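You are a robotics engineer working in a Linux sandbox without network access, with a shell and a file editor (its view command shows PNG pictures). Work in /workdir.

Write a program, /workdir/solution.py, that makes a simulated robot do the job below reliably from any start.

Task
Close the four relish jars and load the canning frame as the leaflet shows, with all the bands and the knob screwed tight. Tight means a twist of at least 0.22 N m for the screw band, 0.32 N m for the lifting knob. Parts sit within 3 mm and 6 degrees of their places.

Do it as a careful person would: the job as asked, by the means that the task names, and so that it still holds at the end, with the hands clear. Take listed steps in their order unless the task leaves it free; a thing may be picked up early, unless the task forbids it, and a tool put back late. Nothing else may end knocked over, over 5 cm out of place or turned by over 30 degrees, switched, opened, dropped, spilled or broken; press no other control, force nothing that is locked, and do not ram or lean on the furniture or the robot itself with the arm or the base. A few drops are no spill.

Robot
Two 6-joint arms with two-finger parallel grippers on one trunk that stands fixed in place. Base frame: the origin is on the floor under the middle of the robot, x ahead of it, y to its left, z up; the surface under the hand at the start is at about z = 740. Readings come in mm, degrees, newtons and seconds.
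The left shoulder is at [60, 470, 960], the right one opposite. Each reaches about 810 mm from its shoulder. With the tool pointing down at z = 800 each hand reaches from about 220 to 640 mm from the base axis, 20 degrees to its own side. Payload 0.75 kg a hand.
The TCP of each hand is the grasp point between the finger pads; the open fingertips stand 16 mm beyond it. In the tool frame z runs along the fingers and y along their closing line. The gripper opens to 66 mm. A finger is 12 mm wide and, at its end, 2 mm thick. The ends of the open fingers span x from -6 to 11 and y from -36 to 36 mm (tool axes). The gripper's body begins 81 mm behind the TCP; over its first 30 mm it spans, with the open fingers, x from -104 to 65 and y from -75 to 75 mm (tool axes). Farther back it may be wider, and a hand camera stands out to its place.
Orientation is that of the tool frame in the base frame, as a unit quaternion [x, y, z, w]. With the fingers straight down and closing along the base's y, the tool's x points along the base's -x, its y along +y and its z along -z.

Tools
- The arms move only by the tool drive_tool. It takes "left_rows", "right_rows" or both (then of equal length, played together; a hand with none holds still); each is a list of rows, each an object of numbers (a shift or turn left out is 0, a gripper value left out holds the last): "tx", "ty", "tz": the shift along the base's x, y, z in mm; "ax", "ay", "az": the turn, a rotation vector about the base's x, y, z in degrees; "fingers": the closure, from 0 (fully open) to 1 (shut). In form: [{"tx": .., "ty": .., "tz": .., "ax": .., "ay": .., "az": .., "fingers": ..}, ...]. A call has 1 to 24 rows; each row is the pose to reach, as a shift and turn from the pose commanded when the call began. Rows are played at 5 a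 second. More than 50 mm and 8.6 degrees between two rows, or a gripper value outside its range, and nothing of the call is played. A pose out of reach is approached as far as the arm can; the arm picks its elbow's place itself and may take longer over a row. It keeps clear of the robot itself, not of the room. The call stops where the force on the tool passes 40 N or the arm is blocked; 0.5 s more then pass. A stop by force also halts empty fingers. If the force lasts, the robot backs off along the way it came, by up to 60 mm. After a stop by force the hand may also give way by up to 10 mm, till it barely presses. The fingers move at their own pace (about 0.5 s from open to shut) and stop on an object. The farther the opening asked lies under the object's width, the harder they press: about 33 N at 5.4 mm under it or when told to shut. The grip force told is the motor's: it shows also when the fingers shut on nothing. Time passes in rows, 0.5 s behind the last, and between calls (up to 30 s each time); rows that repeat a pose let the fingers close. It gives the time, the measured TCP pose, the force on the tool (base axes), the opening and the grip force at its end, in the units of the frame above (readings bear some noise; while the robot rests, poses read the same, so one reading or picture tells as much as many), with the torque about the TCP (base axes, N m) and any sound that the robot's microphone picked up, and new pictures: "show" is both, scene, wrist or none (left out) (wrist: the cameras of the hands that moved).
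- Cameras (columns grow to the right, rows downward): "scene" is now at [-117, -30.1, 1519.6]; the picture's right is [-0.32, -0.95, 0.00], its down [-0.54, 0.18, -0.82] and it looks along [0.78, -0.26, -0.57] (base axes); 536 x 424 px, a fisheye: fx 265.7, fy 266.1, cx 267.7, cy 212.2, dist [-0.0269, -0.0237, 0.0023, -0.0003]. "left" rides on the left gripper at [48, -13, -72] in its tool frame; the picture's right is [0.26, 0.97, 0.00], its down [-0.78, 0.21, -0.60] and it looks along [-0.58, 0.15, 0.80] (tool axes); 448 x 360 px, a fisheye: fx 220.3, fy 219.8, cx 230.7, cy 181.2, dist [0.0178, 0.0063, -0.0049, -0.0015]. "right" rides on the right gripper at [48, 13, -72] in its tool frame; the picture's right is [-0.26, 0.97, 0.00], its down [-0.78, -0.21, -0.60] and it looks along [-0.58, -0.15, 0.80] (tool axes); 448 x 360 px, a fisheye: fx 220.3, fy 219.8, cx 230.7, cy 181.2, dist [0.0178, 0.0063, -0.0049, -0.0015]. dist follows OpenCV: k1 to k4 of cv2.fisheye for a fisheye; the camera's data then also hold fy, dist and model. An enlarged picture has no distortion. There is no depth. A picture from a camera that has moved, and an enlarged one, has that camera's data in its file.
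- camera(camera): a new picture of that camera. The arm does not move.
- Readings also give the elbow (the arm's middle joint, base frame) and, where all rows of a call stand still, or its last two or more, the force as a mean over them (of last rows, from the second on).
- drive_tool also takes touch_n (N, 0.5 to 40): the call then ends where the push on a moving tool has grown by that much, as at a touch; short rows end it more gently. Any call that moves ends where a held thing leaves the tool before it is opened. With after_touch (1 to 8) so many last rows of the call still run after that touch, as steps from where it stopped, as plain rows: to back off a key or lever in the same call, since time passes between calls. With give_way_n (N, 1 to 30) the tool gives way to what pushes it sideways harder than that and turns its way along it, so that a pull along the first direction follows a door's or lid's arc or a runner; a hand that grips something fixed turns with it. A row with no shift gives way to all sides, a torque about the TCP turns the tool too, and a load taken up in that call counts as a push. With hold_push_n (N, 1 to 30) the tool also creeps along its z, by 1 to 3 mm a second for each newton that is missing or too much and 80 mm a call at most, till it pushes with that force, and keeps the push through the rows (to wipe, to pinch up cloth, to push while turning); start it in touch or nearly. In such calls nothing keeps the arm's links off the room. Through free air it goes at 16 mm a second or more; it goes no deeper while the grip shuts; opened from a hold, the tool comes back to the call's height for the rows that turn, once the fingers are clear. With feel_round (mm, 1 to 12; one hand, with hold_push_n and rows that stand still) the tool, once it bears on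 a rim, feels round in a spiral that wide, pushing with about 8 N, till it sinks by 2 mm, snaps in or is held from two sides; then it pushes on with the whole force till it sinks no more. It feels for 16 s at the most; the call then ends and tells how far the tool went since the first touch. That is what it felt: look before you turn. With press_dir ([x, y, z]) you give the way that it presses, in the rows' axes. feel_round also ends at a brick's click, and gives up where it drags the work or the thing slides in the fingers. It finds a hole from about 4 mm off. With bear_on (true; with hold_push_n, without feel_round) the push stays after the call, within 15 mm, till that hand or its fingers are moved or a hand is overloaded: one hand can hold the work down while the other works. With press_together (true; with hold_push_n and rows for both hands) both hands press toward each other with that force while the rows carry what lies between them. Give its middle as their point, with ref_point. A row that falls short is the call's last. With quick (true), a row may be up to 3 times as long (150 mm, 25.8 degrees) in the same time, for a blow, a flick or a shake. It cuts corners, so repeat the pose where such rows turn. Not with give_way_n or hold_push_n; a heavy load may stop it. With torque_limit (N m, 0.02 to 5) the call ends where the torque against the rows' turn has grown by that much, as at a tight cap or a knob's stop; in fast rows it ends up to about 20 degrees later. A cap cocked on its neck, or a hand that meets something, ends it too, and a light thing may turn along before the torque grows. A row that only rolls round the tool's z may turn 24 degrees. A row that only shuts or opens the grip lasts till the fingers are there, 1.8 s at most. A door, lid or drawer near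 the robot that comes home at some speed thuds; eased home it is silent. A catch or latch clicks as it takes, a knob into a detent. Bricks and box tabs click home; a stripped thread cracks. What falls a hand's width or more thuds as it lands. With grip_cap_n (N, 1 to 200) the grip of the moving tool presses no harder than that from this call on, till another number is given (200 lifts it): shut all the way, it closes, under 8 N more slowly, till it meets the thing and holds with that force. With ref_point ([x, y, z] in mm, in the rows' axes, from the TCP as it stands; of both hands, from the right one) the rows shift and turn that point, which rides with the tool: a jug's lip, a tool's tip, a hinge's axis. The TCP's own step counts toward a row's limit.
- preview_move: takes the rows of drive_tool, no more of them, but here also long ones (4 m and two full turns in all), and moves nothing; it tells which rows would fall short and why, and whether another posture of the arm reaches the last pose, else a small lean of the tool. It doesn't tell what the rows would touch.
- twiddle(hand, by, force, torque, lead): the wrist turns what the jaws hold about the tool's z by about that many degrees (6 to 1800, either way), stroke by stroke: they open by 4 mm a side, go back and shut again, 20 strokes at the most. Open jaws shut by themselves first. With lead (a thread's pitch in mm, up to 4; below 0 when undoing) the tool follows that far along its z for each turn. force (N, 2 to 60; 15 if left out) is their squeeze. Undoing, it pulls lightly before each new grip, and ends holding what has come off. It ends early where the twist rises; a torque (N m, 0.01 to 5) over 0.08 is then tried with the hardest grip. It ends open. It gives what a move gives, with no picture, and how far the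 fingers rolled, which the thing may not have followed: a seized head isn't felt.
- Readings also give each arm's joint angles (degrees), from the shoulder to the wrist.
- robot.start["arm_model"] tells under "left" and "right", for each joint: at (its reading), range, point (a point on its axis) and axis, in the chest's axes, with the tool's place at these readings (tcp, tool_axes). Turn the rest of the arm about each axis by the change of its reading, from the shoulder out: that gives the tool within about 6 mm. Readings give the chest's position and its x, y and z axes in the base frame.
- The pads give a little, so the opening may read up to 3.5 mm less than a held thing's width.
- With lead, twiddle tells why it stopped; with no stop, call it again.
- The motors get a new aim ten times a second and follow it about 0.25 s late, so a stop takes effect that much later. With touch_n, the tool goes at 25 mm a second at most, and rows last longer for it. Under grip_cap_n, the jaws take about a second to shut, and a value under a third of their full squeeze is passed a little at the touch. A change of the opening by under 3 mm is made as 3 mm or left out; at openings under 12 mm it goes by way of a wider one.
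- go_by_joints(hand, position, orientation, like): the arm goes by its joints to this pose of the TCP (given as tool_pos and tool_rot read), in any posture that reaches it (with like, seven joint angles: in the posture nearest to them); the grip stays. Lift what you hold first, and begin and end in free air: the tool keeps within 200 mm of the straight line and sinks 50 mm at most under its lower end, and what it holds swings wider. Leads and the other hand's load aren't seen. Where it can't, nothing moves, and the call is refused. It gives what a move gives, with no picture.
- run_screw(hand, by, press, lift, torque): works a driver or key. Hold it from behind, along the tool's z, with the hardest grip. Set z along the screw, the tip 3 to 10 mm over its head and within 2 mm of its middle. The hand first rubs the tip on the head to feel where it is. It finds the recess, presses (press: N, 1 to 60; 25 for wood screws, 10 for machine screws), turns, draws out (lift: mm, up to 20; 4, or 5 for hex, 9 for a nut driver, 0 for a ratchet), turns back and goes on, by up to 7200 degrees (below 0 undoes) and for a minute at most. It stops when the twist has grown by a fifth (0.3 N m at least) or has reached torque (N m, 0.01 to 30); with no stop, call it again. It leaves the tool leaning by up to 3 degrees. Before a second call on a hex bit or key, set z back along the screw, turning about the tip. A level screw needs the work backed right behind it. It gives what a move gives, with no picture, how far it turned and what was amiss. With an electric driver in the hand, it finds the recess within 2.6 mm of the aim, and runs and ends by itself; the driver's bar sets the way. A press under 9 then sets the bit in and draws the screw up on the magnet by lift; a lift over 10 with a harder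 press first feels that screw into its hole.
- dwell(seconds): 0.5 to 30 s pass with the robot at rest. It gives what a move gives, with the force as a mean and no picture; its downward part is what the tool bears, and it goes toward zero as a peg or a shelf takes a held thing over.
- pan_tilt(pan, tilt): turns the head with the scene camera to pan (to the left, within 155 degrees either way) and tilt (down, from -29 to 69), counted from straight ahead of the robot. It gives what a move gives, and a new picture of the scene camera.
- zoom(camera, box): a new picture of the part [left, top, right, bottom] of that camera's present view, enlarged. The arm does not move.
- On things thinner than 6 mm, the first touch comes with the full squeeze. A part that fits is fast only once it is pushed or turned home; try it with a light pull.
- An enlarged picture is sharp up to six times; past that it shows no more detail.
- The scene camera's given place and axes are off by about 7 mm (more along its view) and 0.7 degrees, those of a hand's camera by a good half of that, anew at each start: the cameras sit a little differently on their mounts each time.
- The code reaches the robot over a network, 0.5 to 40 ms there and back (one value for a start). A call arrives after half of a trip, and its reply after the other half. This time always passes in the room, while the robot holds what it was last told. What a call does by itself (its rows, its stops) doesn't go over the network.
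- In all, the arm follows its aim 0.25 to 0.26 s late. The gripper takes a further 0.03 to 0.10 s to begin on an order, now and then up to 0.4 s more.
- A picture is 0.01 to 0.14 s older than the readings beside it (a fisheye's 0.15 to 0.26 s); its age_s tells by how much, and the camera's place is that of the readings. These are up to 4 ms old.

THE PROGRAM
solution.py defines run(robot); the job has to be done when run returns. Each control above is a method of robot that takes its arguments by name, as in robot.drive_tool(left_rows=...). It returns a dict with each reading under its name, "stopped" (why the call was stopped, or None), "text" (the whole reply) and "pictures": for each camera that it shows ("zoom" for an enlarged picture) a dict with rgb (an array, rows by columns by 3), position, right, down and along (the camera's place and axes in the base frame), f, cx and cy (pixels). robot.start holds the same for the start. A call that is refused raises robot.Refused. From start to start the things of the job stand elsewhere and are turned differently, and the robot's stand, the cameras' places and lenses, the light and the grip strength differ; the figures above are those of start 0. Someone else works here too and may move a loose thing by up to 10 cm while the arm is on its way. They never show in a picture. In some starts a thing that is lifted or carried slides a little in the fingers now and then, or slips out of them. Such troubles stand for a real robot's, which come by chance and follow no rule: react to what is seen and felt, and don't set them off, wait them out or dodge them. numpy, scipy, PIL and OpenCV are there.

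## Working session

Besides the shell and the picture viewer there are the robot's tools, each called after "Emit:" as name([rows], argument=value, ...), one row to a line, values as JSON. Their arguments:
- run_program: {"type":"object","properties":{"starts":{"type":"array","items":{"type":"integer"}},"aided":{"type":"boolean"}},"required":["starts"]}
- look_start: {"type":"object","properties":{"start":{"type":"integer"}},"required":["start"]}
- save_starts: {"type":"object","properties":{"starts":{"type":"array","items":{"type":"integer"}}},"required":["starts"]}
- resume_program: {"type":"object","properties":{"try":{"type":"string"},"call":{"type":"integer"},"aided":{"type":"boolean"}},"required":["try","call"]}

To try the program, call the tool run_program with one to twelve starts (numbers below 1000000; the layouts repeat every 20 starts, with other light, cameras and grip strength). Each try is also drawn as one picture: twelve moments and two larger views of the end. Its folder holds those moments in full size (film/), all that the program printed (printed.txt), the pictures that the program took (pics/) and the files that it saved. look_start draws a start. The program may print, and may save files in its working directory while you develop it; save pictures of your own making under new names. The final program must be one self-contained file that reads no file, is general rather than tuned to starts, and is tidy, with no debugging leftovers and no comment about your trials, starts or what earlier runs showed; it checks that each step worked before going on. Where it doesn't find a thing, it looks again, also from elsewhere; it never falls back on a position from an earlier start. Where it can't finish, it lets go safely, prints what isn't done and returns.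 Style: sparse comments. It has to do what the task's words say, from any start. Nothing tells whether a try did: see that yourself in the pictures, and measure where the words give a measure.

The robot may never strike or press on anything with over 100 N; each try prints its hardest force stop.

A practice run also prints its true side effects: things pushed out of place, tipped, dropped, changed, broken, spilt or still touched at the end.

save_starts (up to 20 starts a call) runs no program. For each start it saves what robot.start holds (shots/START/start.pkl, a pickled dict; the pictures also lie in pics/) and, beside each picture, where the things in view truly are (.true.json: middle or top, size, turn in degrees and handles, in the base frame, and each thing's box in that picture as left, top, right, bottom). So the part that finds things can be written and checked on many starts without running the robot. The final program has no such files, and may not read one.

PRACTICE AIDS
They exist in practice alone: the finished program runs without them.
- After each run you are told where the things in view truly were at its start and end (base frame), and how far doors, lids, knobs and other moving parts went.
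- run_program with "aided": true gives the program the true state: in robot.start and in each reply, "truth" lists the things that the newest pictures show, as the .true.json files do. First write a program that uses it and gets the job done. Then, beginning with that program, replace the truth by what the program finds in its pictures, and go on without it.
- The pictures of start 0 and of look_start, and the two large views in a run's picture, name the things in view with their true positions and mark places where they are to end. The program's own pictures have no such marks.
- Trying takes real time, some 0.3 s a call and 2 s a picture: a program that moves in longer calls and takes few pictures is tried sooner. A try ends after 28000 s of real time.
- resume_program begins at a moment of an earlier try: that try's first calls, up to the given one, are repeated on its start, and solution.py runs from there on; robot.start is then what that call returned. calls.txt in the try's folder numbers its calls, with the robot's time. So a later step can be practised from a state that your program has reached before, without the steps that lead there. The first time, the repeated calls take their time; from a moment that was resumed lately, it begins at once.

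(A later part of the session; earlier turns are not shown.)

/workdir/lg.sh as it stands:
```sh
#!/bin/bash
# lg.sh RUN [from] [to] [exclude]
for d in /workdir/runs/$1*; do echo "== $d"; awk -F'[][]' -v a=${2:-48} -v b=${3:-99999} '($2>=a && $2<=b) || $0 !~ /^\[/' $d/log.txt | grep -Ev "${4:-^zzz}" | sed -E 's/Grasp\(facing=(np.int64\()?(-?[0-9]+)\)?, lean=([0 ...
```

Emit:
run_program(starts=[0,1,3,5,7,8,10,11,14,15,18,19], aided=true)

```text
start 0: the program ran to its end; ended at 109 s after 45 calls; force stops 1, the hardest at 40 N; side effects: rack plate is still touched; picture: runs/063_start0/film.png
truly, at the start (base frame, mm): canning frame base middle [576.0, -3.0, 799.0], turned -94.0 degrees; jar spacer plate middle [566.0, 228.0, 765.0], turned 8.0 degrees; corn relish jar middle [646.0, 394.0, 778.0], turned 3.0 degrees; sealing ring middle [405.0, 196.0, 746.0], turned -91.0 degrees; jar lid middle [409.0, -175.0, 746.0], turned -101.0 degrees; corn relish jar middle [524.0, 381.0, 778.0], turned -29.0 degrees; sealing ring middle [401.0, 89.0, 747.0], turned -90.0 degrees; jar lid middle [419.0, -286.0, 746.0], turned -86.0 degrees; corn relish jar middle [420.0, 412.0, 778.0], turned -178.0 degrees; sealing ring middle [429.0, -4.0, 750.0], turned -94.0 degrees; jar lid middle [654.0, -450.0, 746.0], turned 117.0 degrees; corn relish jar middle [729.0, 354.0, 778.0], turned 92.0 degrees; sealing ring middle [407.0, -88.0, 746.0], turned -92.0 degrees; jar lid middle [399.0, -519.0, 746.0], turned -151.0 degrees; hold-down cross middle [618.0, -231.0, 749.0], turned -93.0 degrees; screw band middle [499.0, -150.0, 749.0], turned 108.0 degrees
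truly, at the end (base frame, mm): canning frame base middle [576.0, -3.0, 799.0], turned -94.0 degrees; jar spacer plate middle [573.0, 225.0, 765.0], turned 8.0 degrees; corn relish jar middle [646.0, 394.0, 778.0], turned 3.0 degrees; sealing ring middle [405.0, 196.0, 746.0], turned -91.0 degrees; jar lid middle [409.0, -175.0, 746.0], turned -101.0 degrees; corn relish jar middle [524.0, 381.0, 778.0], turned -29.0 degrees; sealing ring middle [401.0, 89.0, 747.0], turned -90.0 degrees; jar lid middle [419.0, -286.0, 746.0], turned -86.0 degrees; corn relish jar middle [420.0, 412.0, 778.0], turned -178.0 degrees; sealing ring middle [429.0, -4.0, 750.0], turned -94.0 degrees; jar lid middle [654.0, -450.0, 746.0], turned 117.0 degrees; corn relish jar middle [729.0, 354.0, 778.0], turned 92.0 degrees; sealing ring middle [407.0, -88.0, 746.0], turned -92.0 degrees; jar lid middle [399.0, -519.0, 746.0], turned -151.0 degrees; hold-down cross middle [618.0, -231.0, 749.0], turned -93.0 degrees; screw band middle [499.0, -150.0, 749.0], turned 108.0 degrees
~~~~^^^^^^^^^^
  File "solution.py", line 719, in drive
    raise Trouble(reply["stopped"] or "a pose is out of reach")
<run_path>.Trouble: stopped in row 2 (left hand): the force on the tool passed its limit at 40 N (the readings are from after the stop); the commanded pose is now the measured one

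last None real 379

start 1: the program ran to its end; ended at 374 s after 251 calls; force stops 0; side effects: none; picture: runs/063_start1/film.png
truly, at the start (base frame, mm): canning frame base middle [569.0, -65.0, 799.0], turned 173.0 degrees; jar spacer plate middle [606.0, 143.0, 765.0], turned -91.0 degrees; corn relish jar middle [685.0, 301.0, 778.0], turned 83.0 degrees; sealing ring middle [453.0, 145.0, 746.0], turned -110.0 degrees; jar lid middle [406.0, -210.0, 746.0], turned 161.0 degrees; corn relish jar middle [556.0, 288.0, 778.0], turned 78.0 degrees; sealing ring middle [404.0, 22.0, 748.0], turned -88.0 degrees; jar lid middle [602.0, -497.0, 746.0], turned 77.0 degrees; corn relish jar middle [557.0, 378.0, 778.0], turned 162.0 degrees; sealing ring middle [419.0, -42.0, 750.0], turned -90.0 degrees; jar lid middle [404.0, -369.0, 746.0], turned -84.0 degrees; corn relish jar middle [461.0, 252.0, 778.0], turned 85.0 degrees; sealing ring middle [426.0, -136.0, 747.0], turned -87.0 degrees; jar lid middle [474.0, -460.0, 746.0], turned -26.0 degrees; hold-down cross middle [628.0, -252.0, 749.0], turned -96.0 degrees; screw band middle [508.0, -225.0, 749.0], turned 78.0 degrees
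truly, at the end (base frame, mm): canning frame base middle [582.0, 156.0, 799.0], turned 169.0 degrees; jar spacer plate middle [582.0, 156.0, 771.0], turned 169.0 degrees; corn relish jar middle [685.0, 301.0, 778.0], turned 83.0 degrees; sealing ring middle [453.0, 145.0, 746.0], turned -110.0 degrees; jar lid middle [406.0, -210.0, 746.0], turned 161.0 degrees; corn relish jar middle [619.0, 308.0, 778.0], turned 73.0 degrees; sealing ring middle [404.0, 22.0, 748.0], turned -88.0 degrees; jar lid middle [602.0, -497.0, 746.0], turned 77.0 degrees; corn relish jar middle [533.0, 125.0, 784.0], turned 162.0 degrees; sealing ring middle [419.0, -42.0, 750.0], turned -90.0 degrees; jar lid middle [404.0, -369.0, 746.0], turned -84.0 degrees; corn relish jar middle [550.0, 203.0, 784.0], turned 90.0 degrees; sealing ring middle [426.0, -136.0, 747.0], turned -87.0 degrees; jar lid middle [474.0, -460.0, 746.0], turned -26.0 degrees; hold-down cross middle [628.0, -252.0, 749.0], turned -96.0 degrees; screw band middle [508.0, -225.0, 749.0], turned 78.0 degrees
97 trouble a pose is out of reach
209 trouble the jar is not where it was
251 trouble the jar is not where it was
last jar2 real 692

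start 3: the program ran to its end; ended at 400 s after 302 calls; force stops 0; side effects: rack plate is still touched; picture: runs/063_start3/film.png
truly, at the start (base frame, mm): canning frame base middle [614.0, 28.0, 799.0], turned -91.0 degrees; jar spacer plate middle [606.0, 242.0, 765.0], turned -96.0 degrees; corn relish jar middle [742.0, 272.0, 778.0], turned 84.0 degrees; sealing ring middle [422.0, 270.0, 742.0], turned -91.0 degrees; jar lid middle [412.0, -107.0, 746.0], turned -50.0 degrees; corn relish jar middle [523.0, 503.0, 778.0], turned 55.0 degrees; sealing ring middle [430.0, 163.0, 750.0], turned -91.0 degrees; jar lid middle [410.0, -211.0, 746.0], turned -44.0 degrees; corn relish jar middle [631.0, 430.0, 778.0], turned 70.0 degrees; sealing ring middle [463.0, 65.0, 742.0], turned -94.0 degrees; jar lid middle [425.0, -310.0, 746.0], turned 160.0 degrees; corn relish jar middle [428.0, 436.0, 778.0], turned -165.0 degrees; sealing ring middle [425.0, -22.0, 750.0], turned -86.0 degrees; jar lid middle [629.0, -325.0, 746.0], turned 93.0 degrees; hold-down cross middle [621.0, -144.0, 749.0], turned -89.0 degrees; screw band middle [497.0, -114.0, 749.0], turned 76.0 degrees
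truly, at the end (base frame, mm): canning frame base middle [593.0, 49.0, 799.0], turned -93.0 degrees; jar spacer plate middle [595.0, 47.0, 861.0], turned -90.0 degrees; corn relish jar middle [742.0, 272.0, 778.0], turned 84.0 degrees; sealing ring middle [422.0, 270.0, 742.0], turned -91.0 degrees; jar lid middle [412.0, -107.0, 746.0], turned -50.0 degrees; corn relish jar middle [523.0, 503.0, 778.0], turned 55.0 degrees; sealing ring middle [430.0, 163.0, 750.0], turned -91.0 degrees; jar lid middle [410.0, -211.0, 746.0], turned -44.0 degrees; corn relish jar middle [631.0, 430.0, 778.0], turned 70.0 degrees; sealing ring middle [463.0, 65.0, 742.0], turned -94.0 degrees; jar lid middle [425.0, -310.0, 746.0], turned 160.0 degrees; corn relish jar middle [428.0, 436.0, 778.0], turned -165.0 degrees; sealing ring middle [425.0, -22.0, 750.0], turned -86.0 degrees; jar lid middle [629.0, -325.0, 746.0], turned 93.0 degrees; hold-down cross middle [621.0, -144.0, 749.0], turned -89.0 degrees; screw band middle [497.0, -114.0, 749.0], turned 76.0 degrees
128 trouble the plate does not go down
161 trouble the base is not where it was
302 trouble the plate does not go in
last begun real 763

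start 5: the program ran to its end; ended at 533 s after 418 calls; force stops 0; side effects: rack plate is still touched; picture: runs/063_start5/film.png
truly, at the start (base frame, mm): canning frame base middle [577.0, 134.0, 799.0], turned -98.0 degrees; jar spacer plate middle [595.0, 333.0, 765.0], turned -93.0 degrees; corn relish jar middle [641.0, 476.0, 778.0], turned 145.0 degrees; sealing ring middle [426.0, 301.0, 750.0], turned -91.0 degrees; jar lid middle [595.0, -231.0, 746.0], turned -33.0 degrees; corn relish jar middle [609.0, 600.0, 778.0], turned 152.0 degrees; sealing ring middle [427.0, 223.0, 750.0], turned -89.0 degrees; jar lid middle [411.0, -31.0, 746.0], turned -126.0 degrees; corn relish jar middle [429.0, 390.0, 778.0], turned -114.0 degrees; sealing ring middle [423.0, 158.0, 750.0], turned -93.0 degrees; jar lid middle [597.0, -331.0, 746.0], turned 40.0 degrees; corn relish jar middle [542.0, 483.0, 778.0], turned -174.0 degrees; sealing ring middle [404.0, 77.0, 748.0], turned -93.0 degrees; jar lid middle [412.0, -176.0, 746.0], turned 177.0 degrees; hold-down cross middle [626.0, -102.0, 749.0], turned -93.0 degrees; screw band middle [498.0, -18.0, 749.0], turned 79.0 degrees
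truly, at the end (base frame, mm): canning frame base middle [550.0, 140.0, 799.0], turned -97.0 degrees; jar spacer plate middle [543.0, 138.0, 862.0], turned -101.0 degrees; corn relish jar middle [641.0, 476.0, 778.0], turned 145.0 degrees; sealing ring middle [426.0, 301.0, 750.0], turned -91.0 degrees; jar lid middle [595.0, -231.0, 746.0], turned -33.0 degrees; corn relish jar middle [609.0, 600.0, 778.0], turned 152.0 degrees; sealing ring middle [427.0, 223.0, 750.0], turned -89.0 degrees; jar lid middle [411.0, -31.0, 746.0], turned -126.0 degrees; corn relish jar middle [429.0, 390.0, 778.0], turned -114.0 degrees; sealing ring middle [423.0, 158.0, 750.0], turned -93.0 degrees; jar lid middle [597.0, -331.0, 746.0], turned 40.0 degrees; corn relish jar middle [542.0, 483.0, 778.0], turned -174.0 degrees; sealing ring middle [404.0, 77.0, 748.0], turned -93.0 degrees; jar lid middle [412.0, -176.0, 746.0], turned 177.0 degrees; hold-down cross middle [626.0, -102.0, 749.0], turned -93.0 degrees; screw band middle [498.0, -18.0, 749.0], turned 79.0 degrees
154 trouble the plate does not go down
292 trouble the plate does not go in
418 trouble the plate does not go in
last begun real 914

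start 7: the program ran to its end; ended at 474 s after 377 calls; force stops 0; side effects: none; picture: runs/063_start7/film.png
truly, at the start (base frame, mm): canning frame base middle [582.0, 68.0, 799.0], turned -109.0 degrees; jar spacer plate middle [612.0, 299.0, 765.0], turned -87.0 degrees; corn relish jar middle [737.0, 431.0, 778.0], turned -175.0 degrees; sealing ring middle [439.0, 318.0, 742.0], turned -87.0 degrees; jar lid middle [395.0, -87.0, 746.0], turned 64.0 degrees; corn relish jar middle [437.0, 517.0, 778.0], turned 26.0 degrees; sealing ring middle [447.0, 227.0, 748.0], turned -88.0 degrees; jar lid middle [492.0, -294.0, 746.0], turned 84.0 degrees; corn relish jar middle [442.0, 405.0, 778.0], turned 39.0 degrees; sealing ring middle [408.0, 110.0, 749.0], turned -87.0 degrees; jar lid middle [420.0, -264.0, 746.0], turned -74.0 degrees; corn relish jar middle [679.0, 532.0, 778.0], turned -92.0 degrees; sealing ring middle [403.0, 6.0, 746.0], turned -95.0 degrees; jar lid middle [443.0, -389.0, 746.0], turned -91.0 degrees; hold-down cross middle [628.0, -132.0, 749.0], turned -85.0 degrees; screw band middle [723.0, -309.0, 749.0], turned 158.0 degrees
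truly, at the end (base frame, mm): canning frame base middle [527.0, 432.0, 799.0], turned -112.0 degrees; jar spacer plate middle [526.0, 433.0, 771.0], turned -112.0 degrees; corn relish jar middle [579.0, 456.0, 784.0], turned 104.0 degrees; sealing ring middle [474.0, 409.0, 820.0], turned -85.0 degrees; jar lid middle [395.0, -87.0, 746.0], turned 64.0 degrees; corn relish jar middle [503.0, 486.0, 784.0], turned -5.0 degrees; sealing ring middle [447.0, 227.0, 748.0], turned -88.0 degrees; jar lid middle [492.0, -294.0, 746.0], turned 84.0 degrees; corn relish jar middle [474.0, 410.0, 784.0], turned 44.0 degrees; sealing ring middle [408.0, 110.0, 749.0], turned -87.0 degrees; jar lid middle [420.0, -264.0, 746.0], turned -74.0 degrees; corn relish jar middle [550.0, 379.0, 784.0], turned -134.0 degrees; sealing ring middle [403.0, 6.0, 746.0], turned -95.0 degrees; jar lid middle [443.0, -389.0, 746.0], turned -91.0 degrees; hold-down cross middle [628.0, -132.0, 749.0], turned -85.0 degrees; screw band middle [723.0, -309.0, 749.0], turned 158.0 degrees
last ring1 real 824

start 8: the program ran to its end; ended at 341 s after 186 calls; force stops 0; side effects: rack plate is still touched; rack plate does not stay where it was left; picture: runs/063_start8/film.png
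truly, at the start (base frame, mm): canning frame base middle [591.0, -68.0, 799.0], turned -86.0 degrees; jar spacer plate middle [576.0, 154.0, 765.0], turned -79.0 degrees; corn relish jar middle [487.0, 307.0, 778.0], turned 37.0 degrees; sealing ring middle [424.0, 157.0, 747.0], turned -89.0 degrees; jar lid middle [430.0, -292.0, 746.0], turned -80.0 degrees; corn relish jar middle [636.0, 338.0, 778.0], turned -53.0 degrees; sealing ring middle [427.0, 46.0, 750.0], turned -94.0 degrees; jar lid middle [485.0, -410.0, 746.0], turned 166.0 degrees; corn relish jar middle [733.0, 304.0, 778.0], turned 26.0 degrees; sealing ring middle [425.0, -41.0, 750.0], turned -90.0 degrees; jar lid middle [393.0, -395.0, 746.0], turned 54.0 degrees; corn relish jar middle [400.0, 301.0, 778.0], turned -172.0 degrees; sealing ring middle [405.0, -137.0, 746.0], turned -91.0 degrees; jar lid middle [619.0, -577.0, 746.0], turned -69.0 degrees; hold-down cross middle [624.0, -258.0, 749.0], turned -83.0 degrees; screw band middle [503.0, -221.0, 749.0], turned 94.0 degrees
truly, at the end (base frame, mm): canning frame base middle [555.0, -3.0, 799.0], turned -87.0 degrees; jar spacer plate middle [555.0, -3.0, 865.0], turned 93.0 degrees; corn relish jar middle [487.0, 307.0, 778.0], turned 37.0 degrees; sealing ring middle [424.0, 157.0, 747.0], turned -89.0 degrees; jar lid middle [430.0, -292.0, 746.0], turned -80.0 degrees; corn relish jar middle [636.0, 338.0, 778.0], turned -53.0 degrees; sealing ring middle [427.0, 46.0, 750.0], turned -94.0 degrees; jar lid middle [485.0, -410.0, 746.0], turned 166.0 degrees; sealing ring middle [425.0, -41.0, 750.0], turned -90.0 degrees; jar lid middle [393.0, -395.0, 746.0], turned 54.0 degrees; corn relish jar middle [400.0, 301.0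, 778.0], turned -172.0 degrees; sealing ring middle [405.0, -137.0, 746.0], turned -91.0 degrees; jar lid middle [619.0, -577.0, 746.0], turned -69.0 degrees; hold-down cross middle [624.0, -258.0, 749.0], turned -83.0 degrees; screw band middle [503.0, -221.0, 749.0], turned 94.0 degrees; screw band middle [447.0, -501.0, 749.0], turned 144.0 degrees
96 trouble a pose is out of reach
154 trouble the base is not where it was
186 trouble the base is not where it was
last begun real 609

start 10: the program ran to its end; ended at 451 s after 352 calls; force stops 0; side effects: none; picture: runs/063_start10/film.png
truly, at the start (base frame, mm): canning frame base middle [602.0, 86.0, 799.0], turned -97.0 degrees; jar spacer plate middle [597.0, 297.0, 765.0], turned -85.0 degrees; corn relish jar middle [653.0, 525.0, 778.0], turned -162.0 degrees; sealing ring middle [425.0, 265.0, 750.0], turned -90.0 degrees; jar lid middle [413.0, -45.0, 746.0], turned -108.0 degrees; corn relish jar middle [418.0, 443.0, 778.0], turned -24.0 degrees; sealing ring middle [423.0, 200.0, 750.0], turned -83.0 degrees; jar lid middle [714.0, -253.0, 746.0], turned 87.0 degrees; corn relish jar middle [551.0, 439.0, 778.0], turned 64.0 degrees; sealing ring middle [419.0, 123.0, 750.0], turned -88.0 degrees; jar lid middle [402.0, -279.0, 746.0], turned 154.0 degrees; corn relish jar middle [452.0, 335.0, 778.0], turned 9.0 degrees; sealing ring middle [406.0, 53.0, 748.0], turned -85.0 degrees; jar lid middle [636.0, -337.0, 746.0], turned 162.0 degrees; hold-down cross middle [637.0, -106.0, 749.0], turned -92.0 degrees; screw band middle [486.0, -72.0, 749.0], turned 88.0 degrees
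truly, at the end (base frame, mm): canning frame base middle [522.0, 385.0, 799.0], turned -95.0 degrees; jar spacer plate middle [523.0, 384.0, 771.0], turned -95.0 degrees; corn relish jar middle [560.0, 339.0, 784.0], turned 178.0 degrees; sealing ring middle [567.0, 421.0, 820.0], turned -90.0 degrees; jar lid middle [413.0, -45.0, 746.0], turned -108.0 degrees; corn relish jar middle [568.0, 421.0, 784.0], turned -26.0 degrees; sealing ring middle [423.0, 200.0, 750.0], turned -83.0 degrees; jar lid middle [714.0, -253.0, 746.0], turned 87.0 degrees; corn relish jar middle [480.0, 346.0, 784.0], turned 62.0 degrees; sealing ring middle [419.0, 123.0, 750.0], turned -88.0 degrees; jar lid middle [402.0, -279.0, 746.0], turned 154.0 degrees; corn relish jar middle [485.0, 428.0, 784.0], turned -5.0 degrees; sealing ring middle [406.0, 53.0, 748.0], turned -85.0 degrees; jar lid middle [636.0, -337.0, 746.0], turned 162.0 degrees; hold-down cross middle [637.0, -106.0, 749.0], turned -92.0 degrees; screw band middle [486.0, -72.0, 749.0], turned 88.0 degrees
last ring1 real 693

start 11: the program ran to its end; ended at 275 s after 184 calls; force stops 0; side effects: none; picture: runs/063_start11/film.png
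truly, at the start (base frame, mm): canning frame base middle [497.0, -33.0, 799.0], turned -91.0 degrees; jar spacer plate middle [494.0, 204.0, 765.0], turned -98.0 degrees; corn relish jar middle [599.0, 361.0, 778.0], turned 7.0 degrees; sealing ring middle [346.0, 191.0, 746.0], turned -85.0 degrees; jar lid middle [351.0, -257.0, 746.0], turned 1.0 degrees; corn relish jar middle [512.0, 387.0, 778.0], turned 40.0 degrees; sealing ring middle [305.0, 79.0, 748.0], turned -85.0 degrees; jar lid middle [308.0, -166.0, 746.0], turned 59.0 degrees; corn relish jar middle [349.0, 320.0, 778.0], turned 98.0 degrees; sealing ring middle [325.0, 2.0, 750.0], turned -92.0 degrees; jar lid middle [326.0, -511.0, 746.0], turned -37.0 degrees; corn relish jar middle [372.0, 407.0, 778.0], turned -90.0 degrees; sealing ring middle [302.0, -81.0, 747.0], turned -92.0 degrees; jar lid middle [540.0, -452.0, 746.0], turned -59.0 degrees; hold-down cross middle [530.0, -230.0, 749.0], turned -90.0 degrees; screw band middle [309.0, -384.0, 749.0], turned 157.0 degrees
truly, at the end (base frame, mm): canning frame base middle [474.0, 257.0, 799.0], turned -101.0 degrees; jar spacer plate middle [474.0, 256.0, 765.0], turned -79.0 degrees; corn relish jar middle [599.0, 361.0, 778.0], turned 7.0 degrees; sealing ring middle [339.0, 200.0, 746.0], turned -67.0 degrees; jar lid middle [351.0, -257.0, 746.0], turned 1.0 degrees; corn relish jar middle [512.0, 387.0, 778.0], turned 40.0 degrees; sealing ring middle [305.0, 79.0, 748.0], turned -85.0 degrees; jar lid middle [308.0, -166.0, 746.0], turned 59.0 degrees; corn relish jar middle [349.0, 320.0, 778.0], turned 98.0 degrees; jar lid middle [326.0, -511.0, 746.0], turned -37.0 degrees; corn relish jar middle [372.0, 407.0, 778.0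], turned -90.0 degrees; sealing ring middle [302.0, -81.0, 747.0], turned -92.0 degrees; jar lid middle [540.0, -452.0, 746.0], turned -59.0 degrees; hold-down cross middle [530.0, -230.0, 749.0], turned -90.0 degrees; screw band middle [309.0, -384.0, 749.0], turned 157.0 degrees; screw band middle [501.0, -360.0, 749.0], turned 159.0 degrees
150 trouble the plate does not sit as it should
177 trouble the base is not where it was
184 trouble no base is to be seen
last begun real 606

start 14: the program ran to its end; ended at 240 s after 130 calls; force stops 0; side effects: rack plate is still touched; picture: runs/063_start14/film.png
truly, at the start (base frame, mm): canning frame base middle [468.0, -80.0, 799.0], turned 0.0 degrees; jar spacer plate middle [490.0, 124.0, 765.0], turned -94.0 degrees; corn relish jar middle [597.0, 274.0, 778.0], turned 43.0 degrees; sealing ring middle [330.0, 102.0, 750.0], turned -88.0 degrees; jar lid middle [312.0, -288.0, 746.0], turned -6.0 degrees; corn relish jar middle [341.0, 358.0, 778.0], turned 94.0 degrees; sealing ring middle [325.0, 37.0, 750.0], turned -90.0 degrees; jar lid middle [484.0, -398.0, 746.0], turned -88.0 degrees; corn relish jar middle [310.0, 195.0, 778.0], turned -71.0 degrees; sealing ring middle [306.0, -51.0, 749.0], turned -90.0 degrees; jar lid middle [296.0, -371.0, 746.0], turned -169.0 degrees; corn relish jar middle [585.0, 394.0, 778.0], turned 98.0 degrees; sealing ring middle [301.0, -144.0, 746.0], turned -96.0 degrees; jar lid middle [324.0, -525.0, 746.0], turned 102.0 degrees; hold-down cross middle [530.0, -288.0, 749.0], turned -92.0 degrees; screw band middle [407.0, -222.0, 749.0], turned 75.0 degrees
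truly, at the end (base frame, mm): canning frame base middle [437.0, -67.0, 799.0], turned 1.0 degrees; jar spacer plate middle [435.0, -66.0, 896.0], turned -89.0 degrees; corn relish jar middle [597.0, 274.0, 778.0], turned 43.0 degrees; sealing ring middle [330.0, 102.0, 750.0], turned -88.0 degrees; jar lid middle [312.0, -288.0, 746.0], turned -6.0 degrees; corn relish jar middle [341.0, 358.0, 778.0], turned 94.0 degrees; jar lid middle [484.0, -398.0, 746.0], turned -88.0 degrees; corn relish jar middle [310.0, 195.0, 778.0], turned -71.0 degrees; sealing ring middle [306.0, -51.0, 749.0], turned -90.0 degrees; jar lid middle [296.0, -371.0, 746.0], turned -169.0 degrees; corn relish jar middle [585.0, 394.0, 778.0], turned 98.0 degrees; sealing ring middle [301.0, -144.0, 746.0], turned -96.0 degrees; jar lid middle [324.0, -525.0, 746.0], turned 102.0 degrees; hold-down cross middle [530.0, -288.0, 749.0], turned -92.0 degrees; screw band middle [407.0, -222.0, 749.0], turned 75.0 degrees; screw band middle [403.0, -326.0, 749.0], turned 22.0 degrees
89 trouble the base is not where it was
108 trouble the plate is not where it was
130 trouble the base is not where it was
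last begun real 512

start 15: the program ran to its end; ended at 268 s after 158 calls; force stops 0; side effects: rack plate is still touched; picture: runs/063_start15/film.png
truly, at the start (base frame, mm): canning frame base middle [558.0, 29.0, 799.0], turned -3.0 degrees; jar spacer plate middle [612.0, 235.0, 765.0], turned -90.0 degrees; corn relish jar middle [700.0, 447.0, 778.0], turned 152.0 degrees; sealing ring middle [477.0, 267.0, 742.0], turned -108.0 degrees; jar lid middle [412.0, -85.0, 746.0], turned -159.0 degrees; corn relish jar middle [589.0, 387.0, 778.0], turned 171.0 degrees; sealing ring middle [407.0, 137.0, 749.0], turned -86.0 degrees; jar lid middle [432.0, -167.0, 746.0], turned -2.0 degrees; corn relish jar middle [441.0, 459.0, 778.0], turned -57.0 degrees; sealing ring middle [425.0, 59.0, 750.0], turned -90.0 degrees; jar lid middle [398.0, -257.0, 746.0], turned 1.0 degrees; corn relish jar middle [469.0, 351.0, 778.0], turned 117.0 degrees; sealing ring middle [421.0, -10.0, 750.0], turned -92.0 degrees; jar lid middle [473.0, -462.0, 746.0], turned 159.0 degrees; hold-down cross middle [617.0, -159.0, 749.0], turned -86.0 degrees; screw band middle [505.0, -115.0, 749.0], turned 90.0 degrees
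truly, at the end (base frame, mm): canning frame base middle [555.0, 47.0, 799.0], turned 0.0 degrees; jar spacer plate middle [554.0, 45.0, 897.0], turned -91.0 degrees; sealing ring middle [477.0, 267.0, 742.0], turned -108.0 degrees; jar lid middle [412.0, -85.0, 746.0], turned -159.0 degrees; corn relish jar middle [590.0, 389.0, 778.0], turned 172.0 degrees; sealing ring middle [407.0, 137.0, 749.0], turned -86.0 degrees; jar lid middle [432.0, -167.0, 746.0], turned -2.0 degrees; corn relish jar middle [441.0, 459.0, 778.0], turned -57.0 degrees; sealing ring middle [425.0, 59.0, 750.0], turned -90.0 degrees; jar lid middle [398.0, -257.0, 746.0], turned 1.0 degrees; corn relish jar middle [469.0, 351.0, 778.0], turned 117.0 degrees; sealing ring middle [421.0, -10.0, 750.0], turned -92.0 degrees; jar lid middle [473.0, -462.0, 746.0], turned 159.0 degrees; hold-down cross middle [617.0, -159.0, 749.0], turned -86.0 degrees; screw band middle [505.0, -115.0, 749.0], turned 90.0 degrees; screw band middle [499.0, -201.0, 749.0], turned 88.0 degrees
93 trouble the plate can't be placed as it is held
125 trouble the base is not where it was
158 trouble the base is not where it was
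last begun real 573

start 18: the program ran to its end; ended at 300 s after 184 calls; force stops 0; side effects: rack plate is still touched; picture: runs/063_start18/film.png
truly, at the start (base frame, mm): canning frame base middle [567.0, -32.0, 799.0], turned -87.0 degrees; jar spacer plate middle [580.0, 192.0, 765.0], turned 115.0 degrees; corn relish jar middle [743.0, 244.0, 778.0], turned -1.0 degrees; sealing ring middle [425.0, 165.0, 750.0], turned -90.0 degrees; jar lid middle [406.0, -282.0, 746.0], turned -119.0 degrees; corn relish jar middle [559.0, 394.0, 778.0], turned -73.0 degrees; sealing ring middle [404.0, 92.0, 748.0], turned -95.0 degrees; jar lid middle [400.0, -189.0, 746.0], turned -60.0 degrees; corn relish jar middle [703.0, 435.0, 778.0], turned -170.0 degrees; sealing ring middle [425.0, 9.0, 750.0], turned -90.0 degrees; jar lid middle [529.0, -365.0, 746.0], turned -109.0 degrees; corn relish jar middle [452.0, 395.0, 778.0], turned -117.0 degrees; sealing ring middle [409.0, -95.0, 746.0], turned -80.0 degrees; jar lid middle [549.0, -516.0, 746.0], turned 84.0 degrees; hold-down cross middle [629.0, -225.0, 749.0], turned -92.0 degrees; screw band middle [501.0, -165.0, 749.0], turned 87.0 degrees
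truly, at the end (base frame, mm): canning frame base middle [549.0, 12.0, 799.0], turned -87.0 degrees; jar spacer plate middle [544.0, 12.0, 894.0], turned 93.0 degrees; corn relish jar middle [743.0, 244.0, 778.0], turned -1.0 degrees; sealing ring middle [425.0, 165.0, 750.0], turned -90.0 degrees; jar lid middle [406.0, -282.0, 746.0], turned -119.0 degrees; corn relish jar middle [559.0, 394.0, 778.0], turned -73.0 degrees; sealing ring middle [404.0, 92.0, 748.0], turned -95.0 degrees; jar lid middle [400.0, -189.0, 746.0], turned -60.0 degrees; corn relish jar middle [703.0, 435.0, 778.0], turned -170.0 degrees; sealing ring middle [425.0, 9.0, 750.0], turned -90.0 degrees; jar lid middle [529.0, -365.0, 746.0], turned -109.0 degrees; corn relish jar middle [452.0, 395.0, 778.0], turned -117.0 degrees; sealing ring middle [409.0, -95.0, 746.0], turned -80.0 degrees; jar lid middle [549.0, -516.0, 746.0], turned 84.0 degrees; hold-down cross middle [629.0, -225.0, 749.0], turned -92.0 degrees; screw band middle [501.0, -165.0, 749.0], turned 87.0 degrees
98 trouble the plate can't be placed as it is held
152 trouble the base is not where it was
184 trouble the base is not where it was
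last begun real 562

start 19: the program ran to its end; ended at 453 s after 355 calls; force stops 0; side effects: none; picture: runs/063_start19/film.png
truly, at the start (base frame, mm): canning frame base middle [510.0, 23.0, 799.0], turned -94.0 degrees; jar spacer plate middle [549.0, 231.0, 765.0], turned -96.0 degrees; corn relish jar middle [508.0, 490.0, 778.0], turned -171.0 degrees; sealing ring middle [349.0, 259.0, 746.0], turned -76.0 degrees; jar lid middle [375.0, -102.0, 746.0], turned 2.0 degrees; corn relish jar middle [620.0, 440.0, 778.0], turned -118.0 degrees; sealing ring middle [379.0, 160.0, 750.0], turned -94.0 degrees; jar lid middle [373.0, -205.0, 746.0], turned -78.0 degrees; corn relish jar middle [525.0, 379.0, 778.0], turned 31.0 degrees; sealing ring middle [372.0, 65.0, 750.0], turned -87.0 degrees; jar lid middle [446.0, -203.0, 746.0], turned -90.0 degrees; corn relish jar middle [432.0, 377.0, 778.0], turned -97.0 degrees; sealing ring middle [375.0, -2.0, 750.0], turned -85.0 degrees; jar lid middle [362.0, -412.0, 746.0], turned -67.0 degrees; hold-down cross middle [567.0, -171.0, 749.0], turned -88.0 degrees; screw band middle [447.0, -122.0, 749.0], turned 83.0 degrees
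truly, at the end (base frame, mm): canning frame base middle [503.0, 328.0, 799.0], turned -100.0 degrees; jar spacer plate middle [504.0, 328.0, 771.0], turned -100.0 degrees; corn relish jar middle [550.0, 362.0, 784.0], turned -172.0 degrees; sealing ring middle [471.0, 376.0, 820.0], turned -13.0 degrees; jar lid middle [375.0, -102.0, 746.0], turned 2.0 degrees; corn relish jar middle [539.0, 282.0, 784.0], turned -88.0 degrees; sealing ring middle [379.0, 160.0, 750.0], turned -94.0 degrees; jar lid middle [373.0, -205.0, 746.0], turned -78.0 degrees; corn relish jar middle [456.0, 294.0, 784.0], turned 50.0 degrees; jar lid middle [446.0, -203.0, 746.0], turned -90.0 degrees; corn relish jar middle [471.0, 375.0, 784.0], turned -110.0 degrees; jar lid middle [362.0, -412.0, 746.0], turned -67.0 degrees; hold-down cross middle [567.0, -171.0, 749.0], turned -88.0 degrees; screw band middle [447.0, -122.0, 749.0], turned 83.0 degrees; screw band middle [554.0, -282.0, 749.0], turned -3.0 degrees; screw band middle [563.0, -373.0, 749.0], turned -9.0 degrees
last ring1 real 791
```

```bash
cd /workdir; grep -h LEAF runs/063*/log.txt | cut -c1-200; grep -H "table\|fingers" runs/063*/log.txt | sed 's/runs.063_start//; s/.log.txt//' | cut -c1-110 | paste - - - - | sed 's/  */ /g' | cut -c1-330
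```

```text
[61] LEAF [] [431.8  -5.  740. ] 0.17
[60] LEAF [] [427.3 152.1 740. ] 0.68
[60] LEAF [] [321.1  51.3 740. ] -0.15
[53] LEAF [] [329.7  -1.2 740. ] -0.24
[61] LEAF [] [428.2 102.3 740. ] -0.05
[61] LEAF [] [417.1  55.5 740. ] 0.4
[60] LEAF [] [377.8  99.4 740. ] 0.24
[60] LEAF [] [425.1 143.5 740. ] 0.56
[61] LEAF [] [429.7 201.1 740. ] -0.07
[62] LEAF [] [427.1 144.9 740. ] -0.36
[61] LEAF [] [425.6   0.9 740. ] 0.52
0:[24] fingers [-2.2 3. -3.2] [0.75, 0.83, 0.82]	0:[42] fingers [ 0.3 -0.3 -3.7] [0.48, 0.72, 0.83]	0: self.feel_table(arm)	0: File "solution.py", line 1297, in feel_table
0: arm.follow(way, fingers=None if opening is None else 1 - opening / 66)	1:[24] fingers [-1.8 -3.6 2.9] [0.92, 0.92, 0.83]	1:[42] fingers [ 1.2 0.5 -2.8] [0.64, 0.81, 0.47]	1:[47] table left [ 1.7 -0.9 0.3] [-2.1 4.9 9.2]
1:[54] table right [0.3 0.1 1.7] [-8. -2.2 10.9]	10:[24] fingers [-2.8 -0.3 7.5] [0.86, 0.88, 0.49]	10:[42] fingers [ 1.9 -2.1 -5.8] [0.7, 0.76, 0.68]	10:[46] table left [ 1. -0.3 1.7] [-1.8 -1.2 7.9]
10:[53] table right [-0.3 -0.6 0.6] [-5.9 -4.6 19.1]	11:[24] fingers [-2.9 -1.8 4.7] [0.76, 0.91, 0.66]	11:[42] fingers [ 3.8 2.8 -1.3] [0.22, 0.15, 0.84]	11:[46] table left [-2. 0.3 2.5] [-14.4 0.1 16.2]
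11:[53] table right [-1.7 -1.2 1.2] [-8.5 -8.3 12.1]	14:[16] fingers [-3.6 0.4 -3. ] [0.6]	14:[34] fingers [ 0.9 1.4 -3.1] [0.3, 0.75, 0.64]	14:[39] table left [-0.5 0.8 -0.7] [-9.9 4.5 17.1]
14:[46] table right [-1.5 0.5 1. ] [-10. 3. 12.]	15:[24] fingers [-3.5 -2.3 2. ] [0.7, 0.77, 0.68]	15:[42] fingers [ 6.2 -3.2 -3.2] [0.69, 0.54, 0.7]	15:[46] table left [-0.1 -0.2 1.8] [-9.3 -0.4 15.3]
15:[54] table right [ 0.4 -0.6 1.2] [-8. -6.5 16.7]	18:[24] fingers [-4.7 -1.5 5.4] [0.83, 0.68, 0.88]	18:[42] fingers [-1.7 2.8 2.8] [0.69, 0.87, 0.46]	18:[47] table left [ 0.4 -0.6 1.5] [-4.4 1.7 12. ]
18:[54] table right [-0.9 -0.5 1.9] [-5.5 -5.2 15.2]	19:[24] fingers [-5.7 -0.1 9.4] [0.84, 0.72, 0.83]	19:[42] fingers [-0.2 2.3 -2.4] [0.5, 0.64, 0.25]	19:[46] table left [-0.9 1.8 1. ] [-6.1 11. 17.6]
19:[53] table right [-1.2 -0.8 2.3] [-12.1 -3.9 16.5]	3:[24] fingers [-1.8 0.4 -1.5] [0.81, 0.77, 0.77]	3:[42] fingers [2.2 2.1 2. ] [0.42, 0.84, 0.44]	3:[46] table left [-1.3 0.6 2.1] [-7.3 3.6 9.9]
3:[53] table right [ 0.2 -1. 2. ] [-4.9 -3.4 12.1]	5:[24] fingers [ 6.1 1.3 -2.6] [0.71, 0.91, 0.58]	5:[42] fingers [ 4.2 1.2 -2.7] [0.43, 0.66, 0.51]	5:[47] table left [-0.6 -1. 0.1] [-7.7 -3.8 11.7]
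5:[54] table right [-1.2 0.5 1.4] [-10.4 -0.3 17.5]	7:[24] fingers [-0.7 -2.2 -2.7] [0.22, 0.89, 0.94]	7:[43] fingers [-0.5 -3.8 0.4] [0.62, 0.9, 0.63]	7:[48] table left [ 0.7 -0.5 0.5] [-5.7 2.7 13.4]
7:[55] table right [ 1.2 -0.4 1.9] [-3.5 -4. 11.6]	8:[24] fingers [-1. -1.7 4. ] [0.87, 0.79, 0.43]	8:[42] fingers [ 1.1 -4.8 2.2] [0.46, 0.62, 0.56]	8:[47] table left [ 0.7 -0.1 -0.3] [-2.3 0.3 9.7]
8:[54] table right [ 0.3 -0.1 2.4] [-2.1 0.7 10.6]			
```

```bash
cd /workdir && for s in 14 15; do ./lg.sh 063_start$s 60 135 'dragged|^\[[0-9]+\] (jar|ring|lid|band|cross|knob|rails|base|plate) |LEAF|table'; done | cut -c1-175
```

```text
== /workdir/runs/063_start14
[65] at grasp base G(45,0,0,0) [-1.5 -1.2 -2.9] [-3.1 -3.2 0.7]
[72] m base 0.76 [-0.5 -0.9 0.1 -0.3] err [5.4 -2.9 0.1] yaw -1.2
[72] fetch plate [496.1 122.9 740. ] left True G(-60,25,0,0)
[77] m plate 0.89 [-0.2 0.2 0.1 0.1] err [7. -0.9 0.1] yaw -0.3
[79] m plate 0.77 [-0.1 0.1 0.8 -0.2] err [6.9 -0.7 0.8] yaw -0.5
[84] at grasp plate G(-60,25,0,0) [-0.9 0.6 -1.6] [-2.5 1.7 2.5]
[87] grip plate 0.72 [1. 1.2 0.7 0. ] err [6.5 -0.8 0.3] yaw -0.7 [18. 1.6 44.5]
[89] m base 0.29 [-1.7 4. 0.2 0.9] err [5.6 0.8 0.2] yaw -0.3 | held 0.67 [-1.3 -0.6 0.9] err [5.2 0.5 2.1] yaw -0.3
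[89] TROUBLE the base is not where it was ['place_plate', 'bring', 'sight_frame', 'look_at_frame', 'look']
[94] set down plate [0.6 -0.8 1.1] [-1.9 1.6 4.8]
[103] stock [1, 4, 4, 1, 4, 1, 4, 1]
[103] fetch plate [465.6 121.3 740. ] left True G(-60,25,0,0)
[106] m plate 0.89 [0.5 0.5 0.9 -0.1] 
[108] m plate 0.13 [-0.6 0.7 -0.4 -0.6] 
[108] TROUBLE the plate is not where it was ['place_plate', 'fetch', 'take', 'close_on', '<lambda>', 'look']
[115] stock [1, 4, 4, 1, 4, 1, 4, 1]
[115] fetch plate [526.9 139.4 740. ] left True G(-45,25,0,0)
[118] m plate 0.89 [-0.4 0.5 0.4 -0. ] err [6.6 -0.2 0.4] yaw -0.0
[120] m plate 0.80 [-0.2 -0.1 0.5 -0.1] err [6.4 -0.2 0.5] yaw -0.1
[125] at grasp plate G(-45,25,0,0) [-0.4 0.1 -1.3] [-1.8 0.4 1.5]
[128] grip plate 0.70 [0.1 1.9 0.5 -0.9] err [6.2 0.4 0.4] yaw 0.0 [19.4 1.4 44.3]
[130] m base 0.35 [0.6 0.2 -1.4 -0.1] err [5.3 0.8 -1.4] yaw -0.8 | held 0.67 [-0.7 -0.5 0.7] err [5.1 0.6 1.5] tilt 1/0 yaw -0.7
[130] TROUBLE the base is not where it was ['place_plate', 'bring', 'sight_frame', 'look_at_frame', 'look']
[130] CHECKPOINT end clock 240.1 real 512
[130] JUDGE jars/base | jars/plate | plate 2.2 z896.0 t0 y0
== /workdir/runs/063_start15
[60] stock [1, 4, 4, 1, 4, 1, 4, 1]
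[61] CHECKPOINT begun clock 134.6 real 431
[61] drag [615.7 42.1 740. ] [-60. 10. 0.] left G(-45,40,0,0) [array([-60., 10., 0.])]
[64] m base 0.55 [0.1 0.7 0. 0.3] err [2.7 4.1 0. ] yaw 0.1
[66] m base 0.50 [0.4 0.9 2.2 -0.4] err [3.2 4.7 2.1] yaw -0.3
[73] at grasp base G(-45,40,0,0) [-0.7 -0.1 -3.2] [-3.3 0.5 0.5]
[80] m base 0.68 [-0.7 0.6 1.6 1.6] err [2. 6. 1.6] yaw 0.2
[80] fetch plate [616.1 238.7 740. ] left True G(-45,20,0,0)
[82] m plate 0.95 [0.3 0. 1.7 0.3] err [3.2 4.9 1.7] yaw 0.2
[84] m plate 0.79 [-0.1 0.1 1.6 -0.1] err [3.1 5. 1.6] yaw 0.1
[90] at grasp plate G(-45,20,0,0) [0.5 0.3 0. ] [-0.5 -0.4 1.2]
[93] grip plate 0.71 [0.5 0.3 2. -0. ] err [2.6 5.1 1.7] tilt 0/1 yaw -0.3 [15.8 0.6 45.8]
[93] TROUBLE the plate can't be placed as it is held ['place_plate', 'bring']
[98] set down plate [2. -0.2 1.5] [-1.3 0.9 7.3]
[108] stock [1, 4, 4, 1, 4, 1, 4, 1]
[108] fetch plate [584.5 278.6 740. ] left True G(-45,25,0,0)
[111] m plate 0.83 [-0.1 0.1 0.9 0.3] err [3.2 4.8 0.9] yaw -0.1
[113] m plate 0.77 [0.2 0.1 1.1 0. ] err [3.4 5. 1.1] yaw -0.1
[120] at grasp plate G(-45,25,0,0) [0.2 -0.2 -0.1] [-1. -0.3 1. ]
[123] grip plate 0.72 [0.6 0.4 1.5 -0. ] err [2.8 4.7 1.1] tilt 1/0 yaw 0.1 [18.7 0.8 45. ]
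[125] m base 0.35 [0.3 2.3 0.2 -0.2] err [3.7 4.8 0.2] yaw -0.1 | held 0.59 [-0.2 0.4 0.4] err [3.7 4.4 1.9] tilt 1/1 yaw -0.2
[125] TROUBLE the base is not where it was ['place_plate', 'bring', 'sight_frame', 'look_at_frame', 'look']
[130] set down plate [1.4 -0.2 1.6] [-0.3 1.3 5.9]
```

```bash
cd /workdir && cat dbg.py; python - <<'E'
import glob,cv2,numpy as np
fs=[]
for s,ns in ((14,(89,130)),(15,(64,66,125,158)),(18,(152,184)),(8,(154,186)),(3,(161,)),(11,(177,))):
    for n in ns: fs+=glob.glob(f'/workdir/runs/063_start{s}/dbg/{n:04d}*')
ims=[cv2.resize(cv2.imread(f),(400,400)) for f in fs]
while len(ims)%4: ims.append(ims[0]*0)
cv2.imwrite('/workdir/tmp/a.png',np.vstack([np.hstack(ims[i:i+4]) for i in range(0,len(ims),4)]))
E
```

```text
import sys,glob,cv2,numpy as np
run=sys.argv[1] if sys.argv[1]!='-' else sorted(glob.glob('/workdir/runs/*'))[-1]
if not run.startswith('/'): run=glob.glob(f'/workdir/runs/{run}*')[0]
fs=sorted(glob.glob(run+'/dbg/*.jpg')); sel=sys.argv[2] if len(sys.argv)>2 else 'True'
fs=[f for f in fs if eval(sel,dict(n=int(f.split('/')[-1][:4]),t=f.split('/')[-1][5:-4]))]
c=int(sys.argv[3]) if len(sys.argv)>3 else 4; S=int(sys.argv[4]) if len(sys.argv)>4 else 400
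fs=fs[:24]; M=np.zeros((S*((len(fs)+c-1)//c),S*min(c,len(fs)),3),np.uint8)
for k,f in enumerate(fs):
    i=cv2.imread(f); s=S/max(i.shape[:2]); i=cv2.resize(i,None,fx=s,fy=s,interpolation=cv2.INTER_AREA if s<1 else cv2.INTER_CUBIC)[:S,:S]
    M[k//c*S:k//c*S+i.shape[0],k%c*S:k%c*S+i.shape[1]]=i
cv2.imwrite('/workdir/tmp/a.png',M)
```

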